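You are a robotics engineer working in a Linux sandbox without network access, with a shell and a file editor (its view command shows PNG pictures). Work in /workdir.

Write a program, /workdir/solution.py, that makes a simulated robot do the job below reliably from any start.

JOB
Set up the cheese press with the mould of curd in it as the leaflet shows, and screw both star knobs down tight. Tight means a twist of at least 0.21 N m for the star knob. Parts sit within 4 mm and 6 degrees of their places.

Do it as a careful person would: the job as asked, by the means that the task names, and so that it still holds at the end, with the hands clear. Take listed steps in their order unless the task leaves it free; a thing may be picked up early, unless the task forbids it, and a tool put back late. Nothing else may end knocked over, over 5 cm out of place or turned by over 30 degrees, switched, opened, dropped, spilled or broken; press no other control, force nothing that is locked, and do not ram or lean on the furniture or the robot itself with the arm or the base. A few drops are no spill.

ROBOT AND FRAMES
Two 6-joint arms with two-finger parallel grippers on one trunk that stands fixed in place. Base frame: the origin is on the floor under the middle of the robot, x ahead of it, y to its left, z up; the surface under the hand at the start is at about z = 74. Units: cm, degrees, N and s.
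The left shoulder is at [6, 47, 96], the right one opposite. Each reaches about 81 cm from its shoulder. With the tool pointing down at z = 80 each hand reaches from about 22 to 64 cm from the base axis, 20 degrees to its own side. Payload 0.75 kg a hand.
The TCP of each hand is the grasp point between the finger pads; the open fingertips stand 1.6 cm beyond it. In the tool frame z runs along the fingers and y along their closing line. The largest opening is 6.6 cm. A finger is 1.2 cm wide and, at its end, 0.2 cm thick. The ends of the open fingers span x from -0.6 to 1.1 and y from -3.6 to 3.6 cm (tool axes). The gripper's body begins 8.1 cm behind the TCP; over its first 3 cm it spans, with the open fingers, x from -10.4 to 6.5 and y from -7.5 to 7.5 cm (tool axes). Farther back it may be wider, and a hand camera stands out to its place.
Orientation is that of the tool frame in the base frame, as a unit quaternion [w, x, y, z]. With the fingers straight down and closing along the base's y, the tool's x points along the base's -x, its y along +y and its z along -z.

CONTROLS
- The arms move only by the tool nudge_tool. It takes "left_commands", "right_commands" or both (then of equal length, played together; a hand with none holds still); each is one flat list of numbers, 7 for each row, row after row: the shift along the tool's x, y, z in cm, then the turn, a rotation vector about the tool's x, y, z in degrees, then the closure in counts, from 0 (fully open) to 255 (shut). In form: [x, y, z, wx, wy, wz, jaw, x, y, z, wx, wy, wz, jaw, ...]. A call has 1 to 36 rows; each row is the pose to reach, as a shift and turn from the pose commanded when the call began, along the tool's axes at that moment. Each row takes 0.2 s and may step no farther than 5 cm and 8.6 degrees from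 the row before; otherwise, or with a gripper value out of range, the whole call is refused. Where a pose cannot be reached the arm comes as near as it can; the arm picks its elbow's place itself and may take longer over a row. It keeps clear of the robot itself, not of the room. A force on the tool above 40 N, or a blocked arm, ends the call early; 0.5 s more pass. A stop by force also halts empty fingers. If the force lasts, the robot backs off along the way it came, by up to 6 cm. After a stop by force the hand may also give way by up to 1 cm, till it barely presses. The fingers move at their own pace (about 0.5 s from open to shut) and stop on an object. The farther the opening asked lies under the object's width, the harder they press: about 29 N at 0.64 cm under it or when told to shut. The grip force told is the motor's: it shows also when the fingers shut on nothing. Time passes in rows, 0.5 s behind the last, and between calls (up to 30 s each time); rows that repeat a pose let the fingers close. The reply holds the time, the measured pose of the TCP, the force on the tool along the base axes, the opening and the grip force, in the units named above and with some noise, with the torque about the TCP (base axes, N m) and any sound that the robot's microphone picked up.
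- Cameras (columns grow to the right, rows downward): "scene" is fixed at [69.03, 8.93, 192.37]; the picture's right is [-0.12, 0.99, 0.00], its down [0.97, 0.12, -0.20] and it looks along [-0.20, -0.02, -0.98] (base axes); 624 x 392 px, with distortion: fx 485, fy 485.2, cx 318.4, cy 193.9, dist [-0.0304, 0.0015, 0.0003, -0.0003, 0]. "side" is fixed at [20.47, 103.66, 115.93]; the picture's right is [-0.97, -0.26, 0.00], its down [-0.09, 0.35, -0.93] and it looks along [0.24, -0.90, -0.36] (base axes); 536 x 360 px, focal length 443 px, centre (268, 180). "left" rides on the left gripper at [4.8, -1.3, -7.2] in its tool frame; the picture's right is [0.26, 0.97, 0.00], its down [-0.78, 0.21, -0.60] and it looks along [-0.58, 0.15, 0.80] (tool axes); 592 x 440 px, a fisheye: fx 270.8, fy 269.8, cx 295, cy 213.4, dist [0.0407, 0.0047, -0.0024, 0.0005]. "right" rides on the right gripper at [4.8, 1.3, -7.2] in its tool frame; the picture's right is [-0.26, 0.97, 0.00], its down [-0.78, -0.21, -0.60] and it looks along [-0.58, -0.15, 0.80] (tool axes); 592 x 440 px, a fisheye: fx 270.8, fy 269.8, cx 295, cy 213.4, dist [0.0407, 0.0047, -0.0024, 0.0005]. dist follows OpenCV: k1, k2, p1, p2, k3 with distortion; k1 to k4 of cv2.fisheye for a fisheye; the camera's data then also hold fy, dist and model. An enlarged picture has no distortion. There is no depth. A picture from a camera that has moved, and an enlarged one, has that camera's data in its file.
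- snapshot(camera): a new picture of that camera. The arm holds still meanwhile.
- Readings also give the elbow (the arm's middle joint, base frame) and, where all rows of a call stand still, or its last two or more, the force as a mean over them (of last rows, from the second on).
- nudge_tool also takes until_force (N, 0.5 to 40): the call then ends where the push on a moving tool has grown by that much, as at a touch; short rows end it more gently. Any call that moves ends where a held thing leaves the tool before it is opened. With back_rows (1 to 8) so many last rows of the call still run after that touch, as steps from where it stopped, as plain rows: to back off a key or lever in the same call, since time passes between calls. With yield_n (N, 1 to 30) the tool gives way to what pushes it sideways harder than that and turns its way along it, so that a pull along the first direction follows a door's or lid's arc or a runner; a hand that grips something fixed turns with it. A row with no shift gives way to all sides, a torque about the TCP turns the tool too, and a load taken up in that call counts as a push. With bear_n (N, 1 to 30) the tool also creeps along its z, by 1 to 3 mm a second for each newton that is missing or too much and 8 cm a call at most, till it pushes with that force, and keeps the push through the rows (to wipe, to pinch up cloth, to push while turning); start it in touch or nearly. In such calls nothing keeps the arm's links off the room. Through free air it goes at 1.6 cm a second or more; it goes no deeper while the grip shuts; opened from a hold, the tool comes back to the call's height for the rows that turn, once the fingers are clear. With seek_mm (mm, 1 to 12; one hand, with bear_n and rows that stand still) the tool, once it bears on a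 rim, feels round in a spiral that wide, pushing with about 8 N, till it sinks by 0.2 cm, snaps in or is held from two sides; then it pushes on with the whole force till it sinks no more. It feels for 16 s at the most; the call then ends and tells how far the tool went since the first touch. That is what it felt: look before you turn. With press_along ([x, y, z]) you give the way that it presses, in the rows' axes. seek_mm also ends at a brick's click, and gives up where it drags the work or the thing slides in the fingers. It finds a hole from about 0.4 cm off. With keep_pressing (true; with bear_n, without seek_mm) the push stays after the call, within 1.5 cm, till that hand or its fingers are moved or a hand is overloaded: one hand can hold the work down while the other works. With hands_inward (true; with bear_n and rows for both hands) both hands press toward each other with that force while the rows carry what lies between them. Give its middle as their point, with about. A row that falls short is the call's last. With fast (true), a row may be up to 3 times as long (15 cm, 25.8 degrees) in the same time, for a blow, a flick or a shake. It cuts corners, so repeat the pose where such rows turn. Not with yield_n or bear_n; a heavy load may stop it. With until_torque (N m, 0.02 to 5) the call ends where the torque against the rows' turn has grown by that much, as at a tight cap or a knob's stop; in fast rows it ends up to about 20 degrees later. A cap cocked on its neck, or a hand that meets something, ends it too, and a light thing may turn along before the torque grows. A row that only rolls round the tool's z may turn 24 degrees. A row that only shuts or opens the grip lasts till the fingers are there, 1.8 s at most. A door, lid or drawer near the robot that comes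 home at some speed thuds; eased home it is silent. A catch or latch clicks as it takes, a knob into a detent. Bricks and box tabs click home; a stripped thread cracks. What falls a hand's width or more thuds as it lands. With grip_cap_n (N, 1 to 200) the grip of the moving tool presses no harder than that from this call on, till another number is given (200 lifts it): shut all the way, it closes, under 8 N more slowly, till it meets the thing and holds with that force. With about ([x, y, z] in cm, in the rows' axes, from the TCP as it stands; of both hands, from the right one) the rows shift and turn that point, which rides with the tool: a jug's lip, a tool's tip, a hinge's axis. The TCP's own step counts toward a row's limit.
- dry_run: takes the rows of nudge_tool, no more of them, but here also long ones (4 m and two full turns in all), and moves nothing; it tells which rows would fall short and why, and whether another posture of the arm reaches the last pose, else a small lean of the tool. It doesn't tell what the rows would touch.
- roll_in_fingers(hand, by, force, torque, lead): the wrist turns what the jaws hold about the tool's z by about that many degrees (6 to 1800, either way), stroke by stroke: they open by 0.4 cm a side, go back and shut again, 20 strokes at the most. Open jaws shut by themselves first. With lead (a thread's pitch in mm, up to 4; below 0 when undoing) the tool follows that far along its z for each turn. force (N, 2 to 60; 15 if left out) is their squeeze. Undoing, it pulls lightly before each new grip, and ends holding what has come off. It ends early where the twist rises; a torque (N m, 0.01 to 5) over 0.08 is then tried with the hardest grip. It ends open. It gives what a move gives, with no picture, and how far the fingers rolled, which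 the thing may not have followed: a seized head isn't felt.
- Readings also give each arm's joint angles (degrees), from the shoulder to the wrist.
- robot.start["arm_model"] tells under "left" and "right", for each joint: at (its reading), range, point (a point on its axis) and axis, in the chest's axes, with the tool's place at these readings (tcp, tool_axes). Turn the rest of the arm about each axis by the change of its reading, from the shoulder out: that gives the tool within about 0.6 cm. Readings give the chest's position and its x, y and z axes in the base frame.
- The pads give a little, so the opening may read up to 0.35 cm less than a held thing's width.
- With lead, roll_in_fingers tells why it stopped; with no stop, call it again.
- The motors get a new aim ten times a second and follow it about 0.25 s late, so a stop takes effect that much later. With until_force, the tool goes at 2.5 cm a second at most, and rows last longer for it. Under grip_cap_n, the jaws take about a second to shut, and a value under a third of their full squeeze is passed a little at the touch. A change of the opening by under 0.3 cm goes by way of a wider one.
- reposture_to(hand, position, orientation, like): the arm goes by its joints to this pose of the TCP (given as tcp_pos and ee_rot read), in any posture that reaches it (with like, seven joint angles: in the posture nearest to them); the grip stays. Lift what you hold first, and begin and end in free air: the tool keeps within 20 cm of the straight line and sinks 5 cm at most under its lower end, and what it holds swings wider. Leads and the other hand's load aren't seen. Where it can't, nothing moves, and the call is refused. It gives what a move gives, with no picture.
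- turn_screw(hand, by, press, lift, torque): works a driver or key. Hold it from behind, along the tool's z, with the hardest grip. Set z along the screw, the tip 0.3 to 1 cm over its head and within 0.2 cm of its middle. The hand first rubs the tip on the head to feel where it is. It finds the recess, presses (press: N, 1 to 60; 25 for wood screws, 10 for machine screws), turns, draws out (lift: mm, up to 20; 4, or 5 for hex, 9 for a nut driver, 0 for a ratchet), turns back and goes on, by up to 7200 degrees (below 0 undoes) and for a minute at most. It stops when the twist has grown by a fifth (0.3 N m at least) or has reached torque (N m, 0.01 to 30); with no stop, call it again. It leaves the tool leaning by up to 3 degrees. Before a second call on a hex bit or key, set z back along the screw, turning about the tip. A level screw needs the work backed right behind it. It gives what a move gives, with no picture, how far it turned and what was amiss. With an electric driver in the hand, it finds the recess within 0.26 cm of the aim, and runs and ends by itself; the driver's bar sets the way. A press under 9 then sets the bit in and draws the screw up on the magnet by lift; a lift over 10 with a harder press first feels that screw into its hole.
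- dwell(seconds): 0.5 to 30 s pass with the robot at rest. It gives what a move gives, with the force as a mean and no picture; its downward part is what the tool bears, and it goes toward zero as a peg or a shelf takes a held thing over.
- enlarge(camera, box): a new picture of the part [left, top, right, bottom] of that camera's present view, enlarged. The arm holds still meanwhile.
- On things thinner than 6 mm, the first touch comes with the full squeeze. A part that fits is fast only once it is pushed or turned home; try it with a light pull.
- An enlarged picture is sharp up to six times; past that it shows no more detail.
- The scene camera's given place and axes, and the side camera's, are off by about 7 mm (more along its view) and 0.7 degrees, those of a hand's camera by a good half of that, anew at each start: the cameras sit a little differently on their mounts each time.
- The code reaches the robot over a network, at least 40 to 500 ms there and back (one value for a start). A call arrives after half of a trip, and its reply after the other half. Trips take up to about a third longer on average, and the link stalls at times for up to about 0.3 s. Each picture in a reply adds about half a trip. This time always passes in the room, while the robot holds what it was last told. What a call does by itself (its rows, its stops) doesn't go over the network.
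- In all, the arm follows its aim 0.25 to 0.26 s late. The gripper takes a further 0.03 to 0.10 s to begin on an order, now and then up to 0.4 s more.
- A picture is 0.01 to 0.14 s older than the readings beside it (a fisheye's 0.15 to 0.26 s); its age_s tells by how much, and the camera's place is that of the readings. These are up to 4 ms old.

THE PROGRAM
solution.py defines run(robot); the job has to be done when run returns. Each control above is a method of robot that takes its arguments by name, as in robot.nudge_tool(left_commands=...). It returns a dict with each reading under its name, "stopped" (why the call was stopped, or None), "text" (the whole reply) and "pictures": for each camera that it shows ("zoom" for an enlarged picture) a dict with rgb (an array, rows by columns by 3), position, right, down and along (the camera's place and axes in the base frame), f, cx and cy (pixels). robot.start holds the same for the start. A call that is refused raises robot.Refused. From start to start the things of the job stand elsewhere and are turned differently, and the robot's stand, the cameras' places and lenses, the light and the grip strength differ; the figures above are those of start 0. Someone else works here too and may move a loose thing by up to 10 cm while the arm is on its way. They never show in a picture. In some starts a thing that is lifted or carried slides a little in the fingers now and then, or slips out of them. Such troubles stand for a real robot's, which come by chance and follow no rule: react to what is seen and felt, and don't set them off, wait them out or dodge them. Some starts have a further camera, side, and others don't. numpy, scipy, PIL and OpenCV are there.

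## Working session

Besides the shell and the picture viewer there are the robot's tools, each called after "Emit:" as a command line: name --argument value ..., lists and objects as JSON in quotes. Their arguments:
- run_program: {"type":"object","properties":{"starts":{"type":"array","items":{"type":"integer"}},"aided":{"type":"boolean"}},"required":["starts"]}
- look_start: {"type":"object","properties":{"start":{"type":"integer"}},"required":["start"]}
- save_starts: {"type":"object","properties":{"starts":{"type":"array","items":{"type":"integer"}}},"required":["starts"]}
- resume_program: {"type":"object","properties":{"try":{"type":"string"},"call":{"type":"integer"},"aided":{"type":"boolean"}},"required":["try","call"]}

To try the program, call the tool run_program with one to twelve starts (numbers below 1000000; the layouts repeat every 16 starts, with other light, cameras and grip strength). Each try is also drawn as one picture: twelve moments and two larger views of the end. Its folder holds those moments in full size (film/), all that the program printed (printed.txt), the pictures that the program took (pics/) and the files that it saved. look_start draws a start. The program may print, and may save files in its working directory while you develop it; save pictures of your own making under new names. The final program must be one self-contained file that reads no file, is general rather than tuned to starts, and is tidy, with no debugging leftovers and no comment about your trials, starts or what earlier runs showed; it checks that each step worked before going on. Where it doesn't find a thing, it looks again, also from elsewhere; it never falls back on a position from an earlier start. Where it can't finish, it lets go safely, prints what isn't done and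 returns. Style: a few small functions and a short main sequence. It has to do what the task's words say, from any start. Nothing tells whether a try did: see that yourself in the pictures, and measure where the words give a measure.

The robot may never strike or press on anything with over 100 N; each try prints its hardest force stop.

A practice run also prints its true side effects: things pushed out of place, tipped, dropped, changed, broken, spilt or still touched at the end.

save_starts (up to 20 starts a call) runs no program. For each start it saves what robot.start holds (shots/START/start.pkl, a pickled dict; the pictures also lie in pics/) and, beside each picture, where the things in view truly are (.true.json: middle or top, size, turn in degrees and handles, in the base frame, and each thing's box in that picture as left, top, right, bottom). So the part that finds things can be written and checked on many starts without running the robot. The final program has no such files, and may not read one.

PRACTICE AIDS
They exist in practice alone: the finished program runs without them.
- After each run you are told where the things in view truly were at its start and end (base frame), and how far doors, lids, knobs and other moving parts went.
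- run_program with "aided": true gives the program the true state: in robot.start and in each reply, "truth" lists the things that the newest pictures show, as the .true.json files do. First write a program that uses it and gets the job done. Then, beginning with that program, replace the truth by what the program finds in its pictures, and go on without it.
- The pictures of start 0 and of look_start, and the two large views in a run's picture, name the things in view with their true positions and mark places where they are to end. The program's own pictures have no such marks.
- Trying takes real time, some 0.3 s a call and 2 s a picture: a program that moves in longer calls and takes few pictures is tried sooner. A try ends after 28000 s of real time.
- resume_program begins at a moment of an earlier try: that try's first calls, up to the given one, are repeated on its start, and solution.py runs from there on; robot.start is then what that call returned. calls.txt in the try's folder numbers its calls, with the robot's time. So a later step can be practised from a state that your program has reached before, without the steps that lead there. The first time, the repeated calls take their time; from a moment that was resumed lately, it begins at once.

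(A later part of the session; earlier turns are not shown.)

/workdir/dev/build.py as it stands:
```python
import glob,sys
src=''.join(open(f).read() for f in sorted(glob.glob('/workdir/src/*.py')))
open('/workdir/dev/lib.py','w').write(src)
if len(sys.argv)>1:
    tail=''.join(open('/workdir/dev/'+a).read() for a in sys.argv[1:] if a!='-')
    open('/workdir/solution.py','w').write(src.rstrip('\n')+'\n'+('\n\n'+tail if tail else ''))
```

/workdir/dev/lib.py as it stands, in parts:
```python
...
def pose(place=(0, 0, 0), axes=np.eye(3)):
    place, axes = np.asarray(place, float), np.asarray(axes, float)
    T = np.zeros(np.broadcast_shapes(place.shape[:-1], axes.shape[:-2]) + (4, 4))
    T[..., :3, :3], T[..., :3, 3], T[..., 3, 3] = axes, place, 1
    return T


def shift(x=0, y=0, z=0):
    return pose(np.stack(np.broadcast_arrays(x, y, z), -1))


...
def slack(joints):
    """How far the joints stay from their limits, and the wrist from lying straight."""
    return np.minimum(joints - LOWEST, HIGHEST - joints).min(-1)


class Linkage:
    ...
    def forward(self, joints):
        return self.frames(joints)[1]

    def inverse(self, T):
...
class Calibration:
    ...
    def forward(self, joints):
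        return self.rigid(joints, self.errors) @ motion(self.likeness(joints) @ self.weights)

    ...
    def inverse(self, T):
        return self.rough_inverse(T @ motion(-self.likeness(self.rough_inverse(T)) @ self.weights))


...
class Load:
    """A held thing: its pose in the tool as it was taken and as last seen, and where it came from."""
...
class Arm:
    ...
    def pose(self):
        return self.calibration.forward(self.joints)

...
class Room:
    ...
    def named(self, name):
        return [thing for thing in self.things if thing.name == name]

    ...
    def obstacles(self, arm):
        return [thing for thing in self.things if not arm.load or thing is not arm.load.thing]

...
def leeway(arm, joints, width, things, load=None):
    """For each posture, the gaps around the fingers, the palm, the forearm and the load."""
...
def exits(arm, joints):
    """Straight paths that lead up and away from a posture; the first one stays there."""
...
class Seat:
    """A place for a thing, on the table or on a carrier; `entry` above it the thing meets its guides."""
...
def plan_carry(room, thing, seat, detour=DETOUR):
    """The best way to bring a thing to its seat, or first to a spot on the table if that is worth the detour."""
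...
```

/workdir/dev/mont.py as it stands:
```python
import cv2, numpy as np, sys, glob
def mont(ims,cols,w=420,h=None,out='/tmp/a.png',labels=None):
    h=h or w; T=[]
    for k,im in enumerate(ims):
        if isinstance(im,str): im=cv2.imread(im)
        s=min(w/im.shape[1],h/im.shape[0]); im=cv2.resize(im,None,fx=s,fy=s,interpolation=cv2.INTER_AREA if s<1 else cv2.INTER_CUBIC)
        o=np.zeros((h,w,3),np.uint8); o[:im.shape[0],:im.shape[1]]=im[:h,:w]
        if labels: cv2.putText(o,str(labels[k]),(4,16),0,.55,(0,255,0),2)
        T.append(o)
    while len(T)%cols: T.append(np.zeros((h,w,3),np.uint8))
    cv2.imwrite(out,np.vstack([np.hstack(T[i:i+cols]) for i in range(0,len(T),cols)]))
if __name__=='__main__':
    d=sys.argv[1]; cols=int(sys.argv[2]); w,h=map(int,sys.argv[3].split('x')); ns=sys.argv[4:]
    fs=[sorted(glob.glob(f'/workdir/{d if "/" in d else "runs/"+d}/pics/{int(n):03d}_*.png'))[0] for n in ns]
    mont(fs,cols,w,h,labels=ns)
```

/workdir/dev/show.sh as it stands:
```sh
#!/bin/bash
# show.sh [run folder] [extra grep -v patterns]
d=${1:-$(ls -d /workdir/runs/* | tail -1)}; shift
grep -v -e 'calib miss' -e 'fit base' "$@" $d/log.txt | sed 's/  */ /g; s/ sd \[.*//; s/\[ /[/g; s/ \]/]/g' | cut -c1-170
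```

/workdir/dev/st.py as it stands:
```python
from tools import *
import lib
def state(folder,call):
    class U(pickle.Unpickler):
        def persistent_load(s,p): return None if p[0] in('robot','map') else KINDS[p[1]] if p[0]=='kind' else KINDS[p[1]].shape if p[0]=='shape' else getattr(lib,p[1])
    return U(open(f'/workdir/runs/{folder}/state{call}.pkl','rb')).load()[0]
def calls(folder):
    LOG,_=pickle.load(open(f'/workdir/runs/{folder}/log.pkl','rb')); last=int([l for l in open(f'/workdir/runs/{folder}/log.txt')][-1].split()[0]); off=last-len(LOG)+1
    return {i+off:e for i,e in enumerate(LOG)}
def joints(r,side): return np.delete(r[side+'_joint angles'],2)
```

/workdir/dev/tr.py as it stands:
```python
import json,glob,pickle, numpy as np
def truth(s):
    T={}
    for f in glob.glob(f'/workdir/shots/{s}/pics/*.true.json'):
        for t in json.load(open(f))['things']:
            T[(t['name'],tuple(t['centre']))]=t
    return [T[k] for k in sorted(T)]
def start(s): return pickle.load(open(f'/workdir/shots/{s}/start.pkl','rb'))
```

View /workdir/start0/pics/000_scene.png

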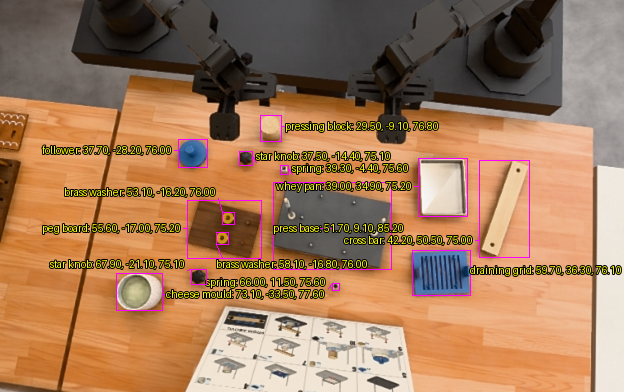

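```bash
cd /workdir; ls runs/017_start5 runs/017_start5/film | head -80; grep -n CHECKPOINT runs/017_start*/log.txt; grep -h PECK runs/018_start5/log.txt | sed 's/  */ /g' | head -16
```

```text
runs/017_start5:
calls.txt
film
film.png
log.pkl
log.txt
map.npy
pics
printed.txt
solution.py
state111.pkl
state138.pkl
state169.pkl
state200.pkl
state235.pkl
state294.pkl
state33.pkl
state332.pkl
state382.pkl
state410.pkl
state487.pkl
state525.pkl
state582.pkl

runs/017_start5/film:
00_0s.png
01_47s.png
02_74s.png
03_109s.png
04_159s.png
05_239s.png
06_300s.png
07_417s.png
08_573s.png
09_754s.png
10_849s.png
11_989s.png
runs/017_start0/log.txt:14: 33 CHECKPOINT 33 ready
runs/017_start0/log.txt:268:276 CHECKPOINT 276 whey pan
runs/017_start0/log.txt:310:303 CHECKPOINT 303 draining grid
runs/017_start0/log.txt:353:335 CHECKPOINT 335 mould
runs/017_start0/log.txt:394:359 CHECKPOINT 359 follower
runs/017_start0/log.txt:447:408 CHECKPOINT 408 pressing block
runs/017_start0/log.txt:495:449 CHECKPOINT 449 cross bar
runs/017_start0/log.txt:541:494 CHECKPOINT 494 spring
runs/017_start0/log.txt:585:527 CHECKPOINT 527 spring
runs/017_start0/log.txt:625:561 CHECKPOINT 561 washer
runs/017_start0/log.txt:701:634 CHECKPOINT 634 washer
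runs/017_start5/log.txt:14: 33 CHECKPOINT 33 ready
runs/017_start5/log.txt:96:111 CHECKPOINT 111 whey pan
runs/017_start5/log.txt:138:138 CHECKPOINT 138 draining grid
runs/017_start5/log.txt:180:169 CHECKPOINT 169 mould
runs/017_start5/log.txt:221:200 CHECKPOINT 200 follower
runs/017_start5/log.txt:266:235 CHECKPOINT 235 pressing block
runs/017_start5/log.txt:354:294 CHECKPOINT 294 cross bar
runs/017_start5/log.txt:399:332 CHECKPOINT 332 spring
runs/017_start5/log.txt:457:382 CHECKPOINT 382 spring
runs/017_start5/log.txt:497:410 CHECKPOINT 410 washer
runs/017_start5/log.txt:584:487 CHECKPOINT 487 washer
runs/017_start5/log.txt:625:525 CHECKPOINT 525 star knob
runs/017_start5/log.txt:674:582 CHECKPOINT 582 down
 63 PECK 0 want 0 0 n 4 from [-0.01 0.03 1.8 ] to [0.18 0.11 0.79] up [0.16 0.05 1.54] 11.0
 73 PECK 1 want 0.1 0 n 7 from [ 0.08 -0.05 1.83] to [ 0.21 -0.02 0.65] up [ 0.19 -0.12 1.22] 8.8
 78 PECK 0 want -0.1 0 n 3 from [-0.14 -0.01 1.74] to [-0.07 -0.1 0.33] up [-0.17 0.09 0.98] 8.6
 88 PECK 1 want 0.2 0 n 7 from [ 0.19 -0.09 2.36] to [ 0.43 -0.07 0.72] up [ 0.37 -0.06 1.3 ] 10.0
 98 PECK 0 want -0.2 0 n 7 from [-0.15 0.05 2.06] to [-0.09 -0.1 0.26] up [-0.2 -0.05 0.66] 7.5
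105 PECK 1 want 0.3 0 n 5 from [ 0.33 -0.03 3.24] to [0.56 0.01 0.78] up [0.53 0.06 1.7 ] 9.6
109 PECK 0 want -0.3 0 n 2 from [-0.29 0.03 1.81] to [-0.11 -0.07 0.28] up [-0.22 -0.05 1.04] 7.0
119 PECK 1 want 0 0.1 n 7 from [0.02 0.07 2.15] to [-0.08 -0.04 0.24] up [-0.14 -0.07 1.39] 8.7
122 PECK 0 want 0 -0.1 n 1 from [-0.01 -0.07 1.92] to [ 0.17 -0.05 0.6 ] up [ 0.08 -0.11 1.25] 10.3
126 PECK 1 want 0 0.2 n 2 from [0. 0.18 1.43] to [-0.06 -0.07 0.23] up [-0.05 -0.09 1.14] 13.1
131 PECK 0 want 0 -0.2 n 3 from [-0.03 -0.2 1.36] to [ 0.06 -0.13 0.51] up [ 0.06 -0.34 1.67] 7.4
135 PECK 1 want 0 0 n 2 from [ 0.01 -0.02 1.6 ] to [-0.01 -0.03 0.2 ] up [-0.09 -0.05 0.22] 10.6
145 PECK 0 want 0.05 0 n 7 from [-0.17 -0.08 0.3 ] to [-0.08 -0.06 0.17] up [-0.08 -0.06 0.17] 7.2
155 PECK 1 want -0.05 0 n 7 from [-0.18 -0.21 0.22] to [-0.14 -0.32 0.18] up [-0.17 -0.25 0.22] 4.9
```

```bash
cd /workdir; dev/show.sh runs/017_start0 | sed -n 1,60p; cat dev/tools.py | head -50
```

```text
 0 fit fingers match 0.73 n 135 moved [-0.61 0.2 0.37 -0. 0. -0.]
 2 moved [0.02 -0.02 0.08 -0.08 -0.06 -0.] F [-1.5, 2.4, -2.8]
 3 fit fingers match 0.79 n 135 moved [-0.47 0.3 -0.11 0. -0. 0.]
 5 moved [-0.01 -0.01 0.1 0.16 -0.12 0.01] F [-5.3, -7.0, -3.5]
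 13 survey base(52.2,10.3,74.0,85) leaf(74.1,8.4,74.0,0) boar(56.0,-15.8,74.0,173) grid(60.3,37.5,74.0,99) foll(38.0,-26.9,74.0,0) pan(39.6,36.2,74.0,6) bar(42.9,51.7,74.
 33 CHECKPOINT 33 ready
 33 PLAN whey pan [39.61 36.18 74.] left lean 0.0 cost 2.19 grip [3.35 -5.36 2.55] to [52.17 10.3 77.1]
 34 jaw 1.9 -> 1.94
 37 fit whey pan match 0.79 n 202 moved [-0.01 0.02 -0.09 0. 0. 0.05]
 37 fit whey pan match 0.8 n 202 moved [-0.01 0.03 -0.09 0. 0. 0.06]
 38 moved [-0.2 0.12 -0.19 -0.02 0.05 -0.21] F [1.6, -1.4, 1.7]
 39 settled [0.02 0.01 0.07 -0.1 -0.13 -0.21]
 40 moved [-0.09 0.08 -0.02 0.13 0.31 0.22] F [1.2, -1.3, 1.8]
 44 moved [0.08 0.03 -0.02 -0.02 -0.17 -0.16] F [-1.4, 0.1, -2.4]
 44 settled [0.08 0.03 -0.02 -0.02 -0.17 -0.16]
 45 jaw 0 -> 0.24
 46 moved [0.1 -0.06 0.19 -0.07 -0.19 0.07] F [-1.5, 0.1, -4.4]
 48 fit whey pan match 0.49 n 127 moved [0.06 -0. -0.12 0.27 -0.38 0.44]
 48 fit whey pan match 0.49 n 125 moved [-0.2 -0.02 -0.1 0.16 -0.43 0.4]
 48 TROUBLE no clear way was found
 50 fit whey pan match 0.48 n 128 moved [0.05 -0.01 -0.14 0.33 -0.52 0.35]
 50 fit whey pan match 0.54 n 136 moved [0.86 -0.02 -0.48 2.36 -0.17 0.91]
 51 moved [0.03 0.16 0.03 0.21 0.06 -0.05] F [1.6, -0.8, 1.1]
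 58 moved [0.01 -0.05 0.03 -0.04 -0.16 -0.] F [4.7, -1.5, -5.2]
 58 settled [0.01 -0.05 0.03 -0.04 -0.16 -0.]
 60 fit whey pan match 0.62 n 127 moved [0.04 -0.03 -0.04 -0.26 -0.24 0.53]
 60 fit whey pan match 0.62 n 138 moved [0.92 -0.01 -0.08 -0.18 -0.05 0.64]
 60 settled [0.03 -0.04 -0.02 0.6 -0.37 -0.19]
 61 moved [-0.04 -0.04 -0.39 0.4 0.16 -0.05] F [-0.4, 1.2, 19.6]
 61 LOWER True [-0.04 -0.04 0.01 0.4 0.16 -0.05]
 62 jaw 1.9 -> 1.96
 63 moved [0.03 0.06 0.03 -0.01 0. 0.05] F [0.0, 1.0, -3.6]
 65 fit whey pan match 0.77 n 199 moved [-0.28 0.05 -0.07 -0.31 -0.27 0.51]
 65 fit whey pan match 0.82 n 200 moved [-0.24 0.07 -0.29 4.13 0.1 0.79]
 65 PUT True
 65 TRUTH [('pan', [38.7, 34.9, 75.2], 7.0, 0)]
 72 survey base(52.2,10.3,74.0,85) leaf(74.1,8.4,74.0,0) boar(56.0,-15.9,74.0,173) grid(60.3,37.5,74.0,98) foll(38.0,-26.9,74.0,0) pan(39.4,35.8,74.0,7) bar(42.9,51.7,74.
 72 PLAN whey pan [39.39 35.85 74.] left lean 0.0 cost 2.21 grip [3.35 -5.36 2.55] to [52.17 10.3 77.1]
 73 jaw 1.9 -> 1.97
 76 fit whey pan match 0.8 n 203 moved [-0.04 0.37 -0.11 0. 0. -0.13]
 76 fit whey pan match 0.8 n 203 moved [-0.04 0.37 -0.11 0. 0. -0.13]
 77 moved [-0.07 0.03 -0.01 0.04 0.11 -0.25] F [0.0, -1.0, 1.7]
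 77 settled [-0.07 0.03 -0.01 0.04 0.11 -0.25]
 78 moved [0.06 -0.03 0.04 -0.06 -0.17 0.07] F [1.4, -1.1, 2.4]
 78 settled [0.06 -0.03 0.04 -0.06 -0.17 0.07]
 79 jaw 0 -> 0.24
 80 moved [0.15 -0.1 -0.1 0.01 -0.12 -0.22] F [-0.9, 0.1, -5.1]
 82 fit whey pan match 0.52 n 126 moved [-0.02 -0.05 -0.24 1.8 0.07 0.76]
 82 fit whey pan match 0.57 n 129 moved [0.7 -0.03 -0.35 2.45 -0.07 0.57]
 82 TROUBLE no clear way was found
 84 fit whey pan match 0.47 n 127 moved [-0.05 -0.03 0.02 0.25 -0.35 0.09]
 84 fit whey pan match 0.48 n 131 moved [0.51 -0.03 -0.05 0.67 -0.57 -0.11]
 85 moved [0.25 -0.12 0.1 -0.05 -0.16 0.16] F [-1.3, -0.2, -0.1]
 87 settled [-0.03 0.02 0.25 -0.17 -0.43 0.06]
 89 fit whey pan match 0.61 n 128 moved [-0.07 -0.02 0.05 -0.03 -0.06 0.44]
 89 fit whey pan match 0.62 n 130 moved [0.61 -0.02 0.04 0.01 -0.17 0.34]
 93 moved [0.11 0.05 0.06 -0.04 -0.28 0.08] F [5.1, -2.8, -3.0]
 96 settled [0.09 -0.08 0.05 -0.08 -0.37 -0.02]
 97 moved [0.05 -0.17 -0.4 -0.19 0.02 -0.12] F [-1.6, 0.9, 15.9]
 97 LOWER True [0.05 -0.17 -0. -0.19 0.02 -0.12]
import json,glob,pickle,time,sys
sys.path.insert(0,'/workdir/dev')
from lib import *
from mont import mont
from tr import truth,start
from scipy.spatial import cKDTree
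np.set_printoptions(precision=3,suppress=True,linewidth=170)
def load(path):
    if not path.endswith('.png'): path=sorted(glob.glob(path+'*.png'))[0]
    p=json.load(open(path[:-4]+'.json')); p['rgb']=cv2.imread(path)[...,::-1].copy(); return View(p)
def reading(r,side):
    q=r[side+'_ee_rot']; return pose(r[side+'_tcp_pos'],Rotation.from_quat([*q[1:],q[0]]).as_matrix())
def overlay(view,items,others=(),gamma=0.7,crop=True,scale=None,size=600):
    im=(255*(view.rgb[...,::-1]/255.)**gamma).astype(np.uint8); P=[]
    for sh,T,*c in items:
        p,t=visible_edges([(sh,T)],view,[o for o in others if o[0] is not sh],2000); P.append((view.project(p),c[0] if c else (0,0,255)))
    b=np.array([0,0,*view.size]); A=np.concatenate([p for p,_ in P])
    if crop and len(A):
        m=0.12*np.ptp(A,axis=0).max()+6; b=np.clip(np.r_[A.min(0)-m,A.max(0)+m],0,np.tile(view.size,2)).astype(int)
    s=size/max(b[2]-b[0],b[3]-b[1]); im=cv2.resize(im[b[1]:b[3],b[0]:b[2]],None,fx=s,fy=s,interpolation=cv2.INTER_CUBIC)
    for p,c in P:
        for u in ((p-b[:2]+.5)*s-.5): cv2.circle(im,tuple(int(v*16) for v in u),20,c,-1,cv2.LINE_AA,4)
    return im
def raw_edges(sh,T,view):
    eye=view.pose[:3,3]; p=carry(T,sh.edges[:,:3]); t=sh.edges[:,3:6]@T[:3,:3].T
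    return p+sh.edges[:,6:]*unit(np.cross(t,p-eye)),t
def tune(make,params,sd,cases,spread,rounds=(3,2,1,1),others=lambda c:()):
    """cases: dicts with views,T. Joint fit of the dimensions and the poses."""
    names=list(params); x0=np.array([params[n] for n in names],float); x=x0.copy(); sd=np.array([sd.get(n,sd['*']) for n in names])
    basis=np.diag(spread)[np.nonzero(spread)]; K=len(basis)
    for c in cases: c['u']=np.zeros(K); c['T0']=c['T'].copy()
    for wide in rounds:
        sh=make(**dict(zip(names,x))); shs=[make(**dict(zip(names,x+0.004*e))) for e in np.eye(len(x))]
        N=np.diag(1/sd**2); g=(x0-x)/sd**2; blocks=[]; ms=[]
        for c in cases:
            A=[];B=[];R=[];W=[]
            for v in c['views']:
                p,t=visible_edges([(sh,c['T'])],v,others(c),2000)
                if len(p)<4: continue
                px=v.project(p); al=unit(v.project(p+.01*t)-px); ac=al[:,::-1]*[1,-1]
                depth=np.median(norm(p-v.pose[:3,3],axis=1))/v.focal[0]
                want=max(.8,.012/depth)*wide
                e=np.eye(4); e[:3,3]=v.pose[:3,0]*want*depth*.01*20
                step=want; st,sl=edge_profiles(v,p,t,[np.eye(4)],1.0,want*depth)
                sc,ne=edge_peaks(st); j=(sc[:,17:24]*np.exp(-.5*(np.arange(-3,4)/2.5)**2)).argmax(1)+17; r=np.arange(len(p))
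                res=ne[r,j]*step; w=sc[r,j]*np.exp(-.5*(ne[r,j]/2.)**2)/step**2; ms.append(sc[:,20].mean())
                def d(s,T):
                    q,tt=raw_edges(s,T,v); i=cKDTree(np.c_[q,.3*abs(tt)]).query(np.c_[p,.3*abs(t)])[1]
                    q=q[i]+tt[i]*((p-q[i])*tt[i]).sum(1,keepdims=True); return np.clip(((v.project(q)-px)*ac).sum(1),-.02/depth,.02/depth)
                A.append(np.array([d(s,c['T'])/.004 for s in shs]).T)
```

```bash
cd /workdir; python3 dev/build.py; cat > /tmp/r.py <<'E'
import sys; sys.path.insert(0,'/workdir/dev')
from st import *
room=state('017_start0',33); C=calls('017_start0'); arm=room.arms[0]
t=room.named('whey pan')[0]; p=plan_carry(room,t,Seat(shift(0,0,3.1),1.3,room.base))
arm.joints=joints(C[47][2],'left'); arm.load=Load(t,inv(p.grip),.3,None)
goal=arm.calibration.inverse(shift(z=p.seat.rise)@p.seat.pose@p.grip); print(arm.joints,goal)
things=room.obstacles(arm)
print(leeway(arm,np.array([arm.joints,goal]),.3,things,arm.load))
for e in exits(arm,goal): print(arm.calibration.forward(e[-1])[:3,3],leeway(arm,e,.3,things,arm.load).min(0),slack(e).min())
for e in exits(arm,arm.joints): print(arm.calibration.forward(e[-1])[:3,3],leeway(arm,e,.3,things,arm.load).min(0),slack(e).min())
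E
python3 /tmp/r.py
```

```text
[ 25.4  24.  104.4  -2.2  52.6  29.4] [ 46.113  54.095  46.531  -1.724  80.162 -51.505]
[[3.    3.    3.    3.   ]
 [3.    2.696 3.    2.711]]
[46.542  7.427 83.45 ] [3.    2.696 3.    2.711] 15.905256075793758
[ 32.233  21.401 103.45 ] [ 3.     2.696  3.    -0.219] 15.905256075793758
[ 32.233  21.401 113.45 ] [ 3.     2.696  3.    -0.206] 15.788761392446958
[35.095 18.606 95.45 ] [ 3.     2.696  3.    -0.231] 15.905256075793758
[39.388 14.414 91.45 ] [ 3.     2.696  3.    -0.268] 15.905256075793758
[ 39.388  14.414 110.45 ] [ 3.     2.696  3.    -0.219] 10.510648634974487
[ 40.819  13.017 101.45 ] [ 3.     2.696  3.    -0.243] 15.905256075793758
[42.965 10.921 95.45 ] [ 3.     2.696  3.    -0.286] 15.905256075793758
[43.68  10.222 89.45 ] [3.    2.696 3.    0.326] 15.905256075793758
[46.542  7.427 87.45 ] [3.    2.696 3.    2.711] 15.905256075793758
[46.542  7.427 92.45 ] [3.    2.696 3.    2.711] 8.154337350616089
[43.746 31.189 82.451] [3. 3. 3. 3.] 36.6
[ 25.303  38.925 102.451] [3. 3. 3. 3.] 36.445983673016926
[ 25.303  38.925 112.451] [3. 3. 3. 3.] 17.67464222292412
[28.991 37.378 94.451] [3. 3. 3. 3.] 30.879159195852992
[34.525 35.057 90.451] [3. 3. 3. 3.] 36.6
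[ 34.525  35.057 109.451] [3. 3. 3. 3.] 25.52319217159817
[ 36.369  34.283 100.451] [3. 3. 3. 3.] 36.6
[39.135 33.123 94.451] [3. 3. 3. 3.] 36.6
[40.058 32.736 88.451] [3. 3. 3. 3.] 36.6
[43.746 31.189 86.451] [3. 3. 3. 3.] 36.6
[43.746 31.189 91.451] [3. 3. 3. 3.] 36.6
[43.746 31.189 97.451] [3. 3. 3. 3.] 36.6
[ 43.746  31.189 104.451] [3. 3. 3. 3.] 31.14932004421007
```

```bash
cd /workdir; for s in 0 5; do dev/show.sh runs/017_start$s -e jaw -e settled -e 'fit ' -e survey | awk '/PLAN/{print substr($0,1,70)} /LOWER/{print "   ",p3; print "   ",p2; print "   ",p1; print} {p3=p2;p2=p1;p1=$0}' | cut -c1-90 | tail -n +$([ $s = 0 ] && echo 31 || echo 1) | grep -v 'moved \[.*F \[[^,]*, [^,]*, -' ; done | head -150
```

```text
253 PLAN whey pan [38.63 36.07 74.] left lean 0.0 cost 2.25 grip [0.35
    271 moved [0.1 -0.06 0.23 0.06 -0.27 0.03] F [2.3, -2.6, 2.9]
    272 moved [-0.08 0.02 -0.4 0.2 0.01 -0.33] F [-7.2, 7.0, 6.7]
272 LOWER True [-0.08 0.02 -0. 0.2 0.01 -0.33]
276 PLAN draining grid [60.34 37.46 74.] left lean 30.0 cost 35.14 gri
    293 moved [-0.23 0. -0.1 0.08 0.28 0.12] F [-7.1, 8.1, 0.0]
    298 moved [0.22 -0.17 0.15 -0.31 0.12 -0.13] F [2.6, -2.6, 1.2]
    299 moved [-0.15 0.07 -0.51 0.31 0.42 -0.19] F [-7.8, 7.3, 5.4]
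299 LOWER True [-0.15 0.07 -0.11 0.31 0.42 -0.19]
303 PLAN mould [73.33 -32.45 74.] right lean 45.0 cost 42.02 grip [-0.
    330 moved [0.15 0.24 0.4 0.36 -0.34 0.29] F [2.0, 3.1, 0.1]
    331 moved [-0.03 0. -0.27 -0.16 -0.03 0.4] F [-5.6, -7.4, 3.8]
331 LOWER True [-0.03 0. 0.13 -0.16 -0.03 0.4]
335 PLAN follower [37.98 -26.92 74.] right lean 60.0 cost 32.47 grip [
    354 moved [-0.04 0.03 0.03 -0.15 -0.36 0.13] F [-4.4, -9.4, 1.1]
    355 moved [-0.14 -0.06 -0.53 -0.22 0.18 -0.13] F [-2.0, -1.7, 5.4]
355 LOWER True [-0.14 -0.06 -0.13 -0.22 0.18 -0.13]
359 PLAN pressing block [29.95 -7.81 74.] left lean 10.0 cost 5.75 gri
    401 moved [0. -0.07 0.3 -0.12 -0.18 -0.27] F [1.4, -2.3, 2.4]
    402 moved [-0.04 -0. 0.18 0.03 -0.01 -0.] F [1.4, -1.9, 2.1]
    403 moved [-0.21 0.16 -0.29 0.4 0.33 -0.16] F [4.2, -3.4, 13.9]
403 LOWER True [-0.21 0.16 0.11 0.4 0.33 -0.16]
408 PLAN cross bar [42.87 51.74 74.] left lean 15.0 cost 10.4 grip [-6
    444 moved [-0.03 -0.05 -0.06 -0.16 0.06 -0.25] F [2.0, -1.1, 1.0]
    445 moved [-0.12 0.04 -0.48 0. 0.2 -0.09] F [-2.2, 2.4, 9.6]
445 LOWER True [-0.12 0.04 -0.08 0. 0.2 -0.09]
449 PLAN spring [39.66 -3.18 74.] left lean 35.0 cost 18.65 grip [0. 0
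    487 moved [-0.03 -0.02 -0.18 0.16 -0.11 0.26] F [-2.8, 2.9, 3.8]
    488 moved [-0. 0.02 -0.14 0.03 0.06 0.4] F [1.7, 0.8, 1.9]
    489 moved [0.04 0.13 -0.33 0.29 0.18 0.32] F [2.6, -0.8, 7.8]
489 LOWER True [0.04 0.13 0.07 0.29 0.18 0.32]
494 PLAN spring [66.53 12.68 74.] left lean 45.0 cost 84.9 grip [-0.16
    520 moved [-0.05 0. 0.01 0.01 0.27 0.04] F [1.2, -0.4, 3.4]
    521 moved [0.03 -0.02 0.04 -0.01 0.25 -0.] F [1.4, 0.6, 2.5]
    522 moved [-0.12 0.01 -0.59 0.4 0.66 -0.19] F [-0.2, 1.6, 7.3]
522 LOWER True [-0.12 0.01 -0.19 0.4 0.66 -0.19]
527 PLAN washer [58.46 -15.7 75.8] right lean 30.0 cost 16.03 grip [-0
    555 moved [0.02 -0.01 -0.49 -0.13 0.09 -0.02] F [6.3, 9.5, 1.2]
    556 moved [0.02 -0.03 -0.81 -0.32 0.12 0.15] F [4.4, 5.6, 2.7]
556 LOWER True [0.02 -0.03 -0.41 -0.32 0.12 0.15]
561 PLAN washer [53.49 -15.07 75.8] right lean 0.0 cost 0.74 grip [-0.
    581 moved [0.11 -0.02 0.03 0.03 -0.08 0.11] F [1.4, 2.0, 1.4]
    586 moved [0.04 0.06 -0.39 0.3 0.09 0.32] F [-4.1, -7.9, 7.5]
586 LOWER True [0.04 0.06 0.01 0.3 0.09 0.32]
599 PLAN washer [31. -0.12 74.] left lean 0.0 cost 12.57 grip [-0.3 0.
    629 moved [-0. 0.12 -0.06 0.55 -0.04 -0.12] F [2.3, -2.6, 4.9]
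629 LOWER True [-0. 0.12 0.34 0.55 -0.04 -0.12]
634 PLAN star knob [68.24 -19.95 74.] right lean 35.0 cost 20.88 grip 
    669 moved [-0.12 -0.08 -0.99 -0.43 0.71 0.05] F [9.3, 7.5, 3.9]
669 LOWER True [-0.12 -0.08 -0.59 -0.43 0.71 0.05]
683 PLAN star knob [37.86 -13.17 74.] right lean 35.0 cost 20.18 grip 
    701 moved [-0.22 0.07 -0.21 0.15 0.25 0.52] F [9.9, 8.6, 2.7]
    709 moved [-0.14 0.01 -0.89 -0.32 0.52 0.29] F [7.5, 7.4, 4.8]
709 LOWER True [-0.14 0.01 -0.49 -0.32 0.52 0.29]
723 PLAN star knob [69.99 -28.02 74.] right lean 35.0 cost 18.46 grip 
735 PLAN star knob [69.99 -28.02 74.] right lean 35.0 cost 18.46 grip 
747 PLAN star knob [69.99 -28.02 74.] right lean 35.0 cost 18.46 grip 
759 PLAN star knob [69.99 -28.02 74.] right lean 35.0 cost 18.46 grip 
771 PLAN star knob [69.99 -28.02 74.] right lean 35.0 cost 18.46 grip 
783 PLAN star knob [69.99 -28.02 74.] right lean 35.0 cost 18.46 grip 
 33 PLAN whey pan [44.36 8.95 74.] left lean 0.0 cost 0.59 grip [6.85 
     54 moved [-0.09 -0.06 -0.08 0.08 0.03 0.18] F [0.6, -2.5, 1.2]
     66 moved [-0.14 -0.03 -0.18 0.06 0.23 -0.11] F [-3.3, 5.0, 3.5]
 66 LOWER True [-0.14 -0.03 0.22 0.06 0.23 -0.11]
 70 PLAN whey pan [30.89 3.98 73.81] right lean 0.0 cost 0.84 grip [3.
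 82 PLAN whey pan [25.96 2.92 74.] right lean 0.0 cost 0.95 grip [3.35
    106 moved [0.01 0.09 -0.07 0.14 0.07 -0.21] F [0.0, 1.5, 1.0]
    107 moved [-0.01 0.1 -0.52 0.05 -0.12 0.09] F [-3.9, -2.5, 9.2]
107 LOWER True [-0.01 0.1 -0.12 0.05 -0.12 0.09]
111 PLAN draining grid [61.72 20.13 74.] left lean 30.0 cost 42.23 gri
    132 moved [0.06 -0.02 0.25 -0. -0.04 0.06] F [-1.0, 2.3, 0.0]
    133 moved [0.01 -0.03 -0.05 0.11 -0.11 -0.33] F [2.3, -2.8, 1.2]
    134 moved [-0.09 0.12 -0.66 0.56 0.16 -0.4] F [0.5, 0.2, 6.7]
134 LOWER True [-0.09 0.12 -0.26 0.56 0.16 -0.4]
138 PLAN mould [47.87 -28.88 74.] right lean 0.0 cost 0.63 grip [-3.91
    164 moved [0.09 0.07 0.11 -0.03 -0.03 0.17] F [1.0, 0.4, 0.0]
    165 moved [-0.11 0. -0.44 0.05 0.44 -0.07] F [0.3, -0.9, 7.5]
165 LOWER True [-0.11 0. -0.04 0.05 0.44 -0.07]
169 PLAN follower [40.41 -39.75 74.] right lean 0.0 cost 1.42 grip [-0
    195 moved [0.02 0.11 -0.08 -0.03 0.03 0.03] F [1.0, 0.7, 1.3]
    196 moved [-0.09 0.01 -0.51 -0.16 0.19 -0.25] F [1.9, -0.3, 12.7]
196 LOWER True [-0.09 0.01 -0.11 -0.16 0.19 -0.25]
200 PLAN pressing block [35.29 -28.95 74.] right lean 0.0 cost 1.37 gr
    229 moved [0.08 -0.05 0.03 0.04 -0.07 -0.18] F [1.0, 0.7, 1.8]
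    230 moved [-0.05 0.03 -0.2 -0.11 -0.06 0.04] F [2.2, 1.9, 12.9]
230 LOWER True [-0.05 0.03 0.2 -0.11 -0.06 0.04]
235 PLAN cross bar [39.86 30.22 74.] left lean 0.0 cost 1.32 grip [-6.
    250 moved [-0.02 -0.23 0.08 -0.3 0.15 0.18] F [1.3, -2.4, 0.7]
    256 moved [-0.24 0.35 -0.51 0.63 0.19 -0.01] F [-4.7, 11.2, 7.6]
256 LOWER True [-0.24 0.35 -0.11 0.63 0.19 -0.01]
260 PLAN cross bar [31.23 3.66 74.23] right lean 0.0 cost 0.88 grip [-
    280 moved [0.04 0.01 0.05 0.23 -0.12 0.2] F [7.9, 7.4, 1.4]
    281 moved [0.05 -0.05 -0.81 -0.33 0.31 -0.19] F [4.9, 3.5, 5.4]
    282 stirred [40.33 -13.05 99.02]
282 LOWER False [0.18 -0.17 -7.24 -0.89 0.6 -0.38]
    288 moved [-0.11 0.01 -0.04 0.24 0. 0.07] F [1.2, 1.9, 1.2]
    289 moved [-0.13 0.02 -0.17 -0.04 0.01 0.1] F [0.4, 0.9, 1.1]
    290 moved [-0.07 -0.04 -0.45 -0.25 0.22 0.] F [0.7, 1.3, 10.2]
290 LOWER True [-0.07 -0.04 -0.05 -0.25 0.22 0.]
294 PLAN spring [70.39 -43.74 74.] right lean 25.0 cost 14.45 grip [-0
    325 moved [-0.01 -0.07 -0.17 -0.12 -0.04 0.29] F [1.0, 0.1, 2.6]
    326 moved [-0.06 -0.13 -0.32 -0.15 -0.02 0.19] F [0.4, 0.3, 2.3]
    327 moved [-0.03 -0.13 -0.25 -0.21 -0.01 0.06] F [0.5, -0.1, 2.6]
327 LOWER True [-0.03 -0.13 0.15 -0.21 -0.01 0.06]
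332 PLAN spring [67.49 -24.97 74.] right lean 25.0 cost 15.13 grip [-0
    375 moved [-0.05 0.11 -0.39 -0.02 -0.03 0.13] F [7.7, 6.2, 1.1]
    376 moved [0. 0.06 0.02 0.28 0.1 -0.01] F [0.9, 1.9, 2.7]
    377 moved [-0.03 0.01 -0.13 0.28 0.09 -0.15] F [1.3, 0.3, 3.0]
377 LOWER True [-0.03 0.01 0.27 0.28 0.09 -0.15]
382 PLAN washer [52.79 -43.3 75.8] right lean 0.0 cost 1.1 grip [0.34 
    399 moved [-0.02 0.07 0.1 0.09 -0.09 -0.09] F [4.7, 5.3, 1.2]
    404 moved [0.06 -0.05 -0.22 -0.21 0.32 -0.31] F [1.3, 1.2, 3.0]
    405 moved [0.02 -0.08 -0.2 -0.17 -0.25 0.19] F [-0.3, -0.8, 2.1]
405 LOWER True [0.02 -0.08 0.2 -0.17 -0.25 0.19]
410 PLAN washer [57.72 -42.43 75.8] right lean 20.0 cost 11.41 grip [-
    448 moved [0.13 0.01 -0.01 -0.12 -0.22 0.02] F [10.1, 6.5, 2.1]
    449 moved [0.03 -0.04 -0.85 -0.27 0.66 -0.25] F [9.3, 6.0, 4.3]
    450 stirred [53.76 -10.44 98.24]
450 LOWER False [0.3 -0.1 -1.71 -0.3 0.77 -0.54]
    455 moved [-0.06 0.06 -0.94 -0.64 0.78 -0.11] F [9.5, 6.2, 2.8]
    456 stirred [53.9 -10.6 98.1]
456 LOWER False [0.16 0.05 -1.59 -0.66 0.64 -0.22]
    466 moved [0.03 -0.04 -0.92 -0.39 0.71 -0.2] F [9.8, 6.9, 4.2]
    467 stirred [53.69 -10.36 98.41]
467 LOWER False [0.37 -0.19 -1.89 -0.73 0.72 -0.5]
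    481 moved [-0.04 0.04 -0.07 0.16 -0.05 -0.22] F [10.0, 6.9, 1.8]
    482 moved [-0.01 -0.02 -0.35 -0.05 0.42 -0.24] F [9.3, 7.5, 1.8]
482 LOWER True [-0.01 -0.02 0.05 -0.05 0.42 -0.24]
487 PLAN star knob [70.28 -49.54 74.] right lean 25.0 cost 14.41 grip 
    505 moved [-0.04 -0.15 -0.27 -0.24 0.24 -0.11] F [0.7, 0.7, 1.8]
    518 moved [-0.06 -0.11 -0.83 -0.69 0.35 0.03] F [-0.2, -2.0, 11.6]
518 LOWER True [-0.06 -0.11 -0.43 -0.69 0.35 0.03]
582 PLAN star knob [30.78 -45.98 74.] right lean 25.0 cost 15.89 grip 
    620 moved [0.01 0.06 -0.96 -0.3 0.45 -0.] F [7.2, 3.1, 3.0]
620 LOWER True [0.01 0.06 -0.56 -0.3 0.45 -0.]
```

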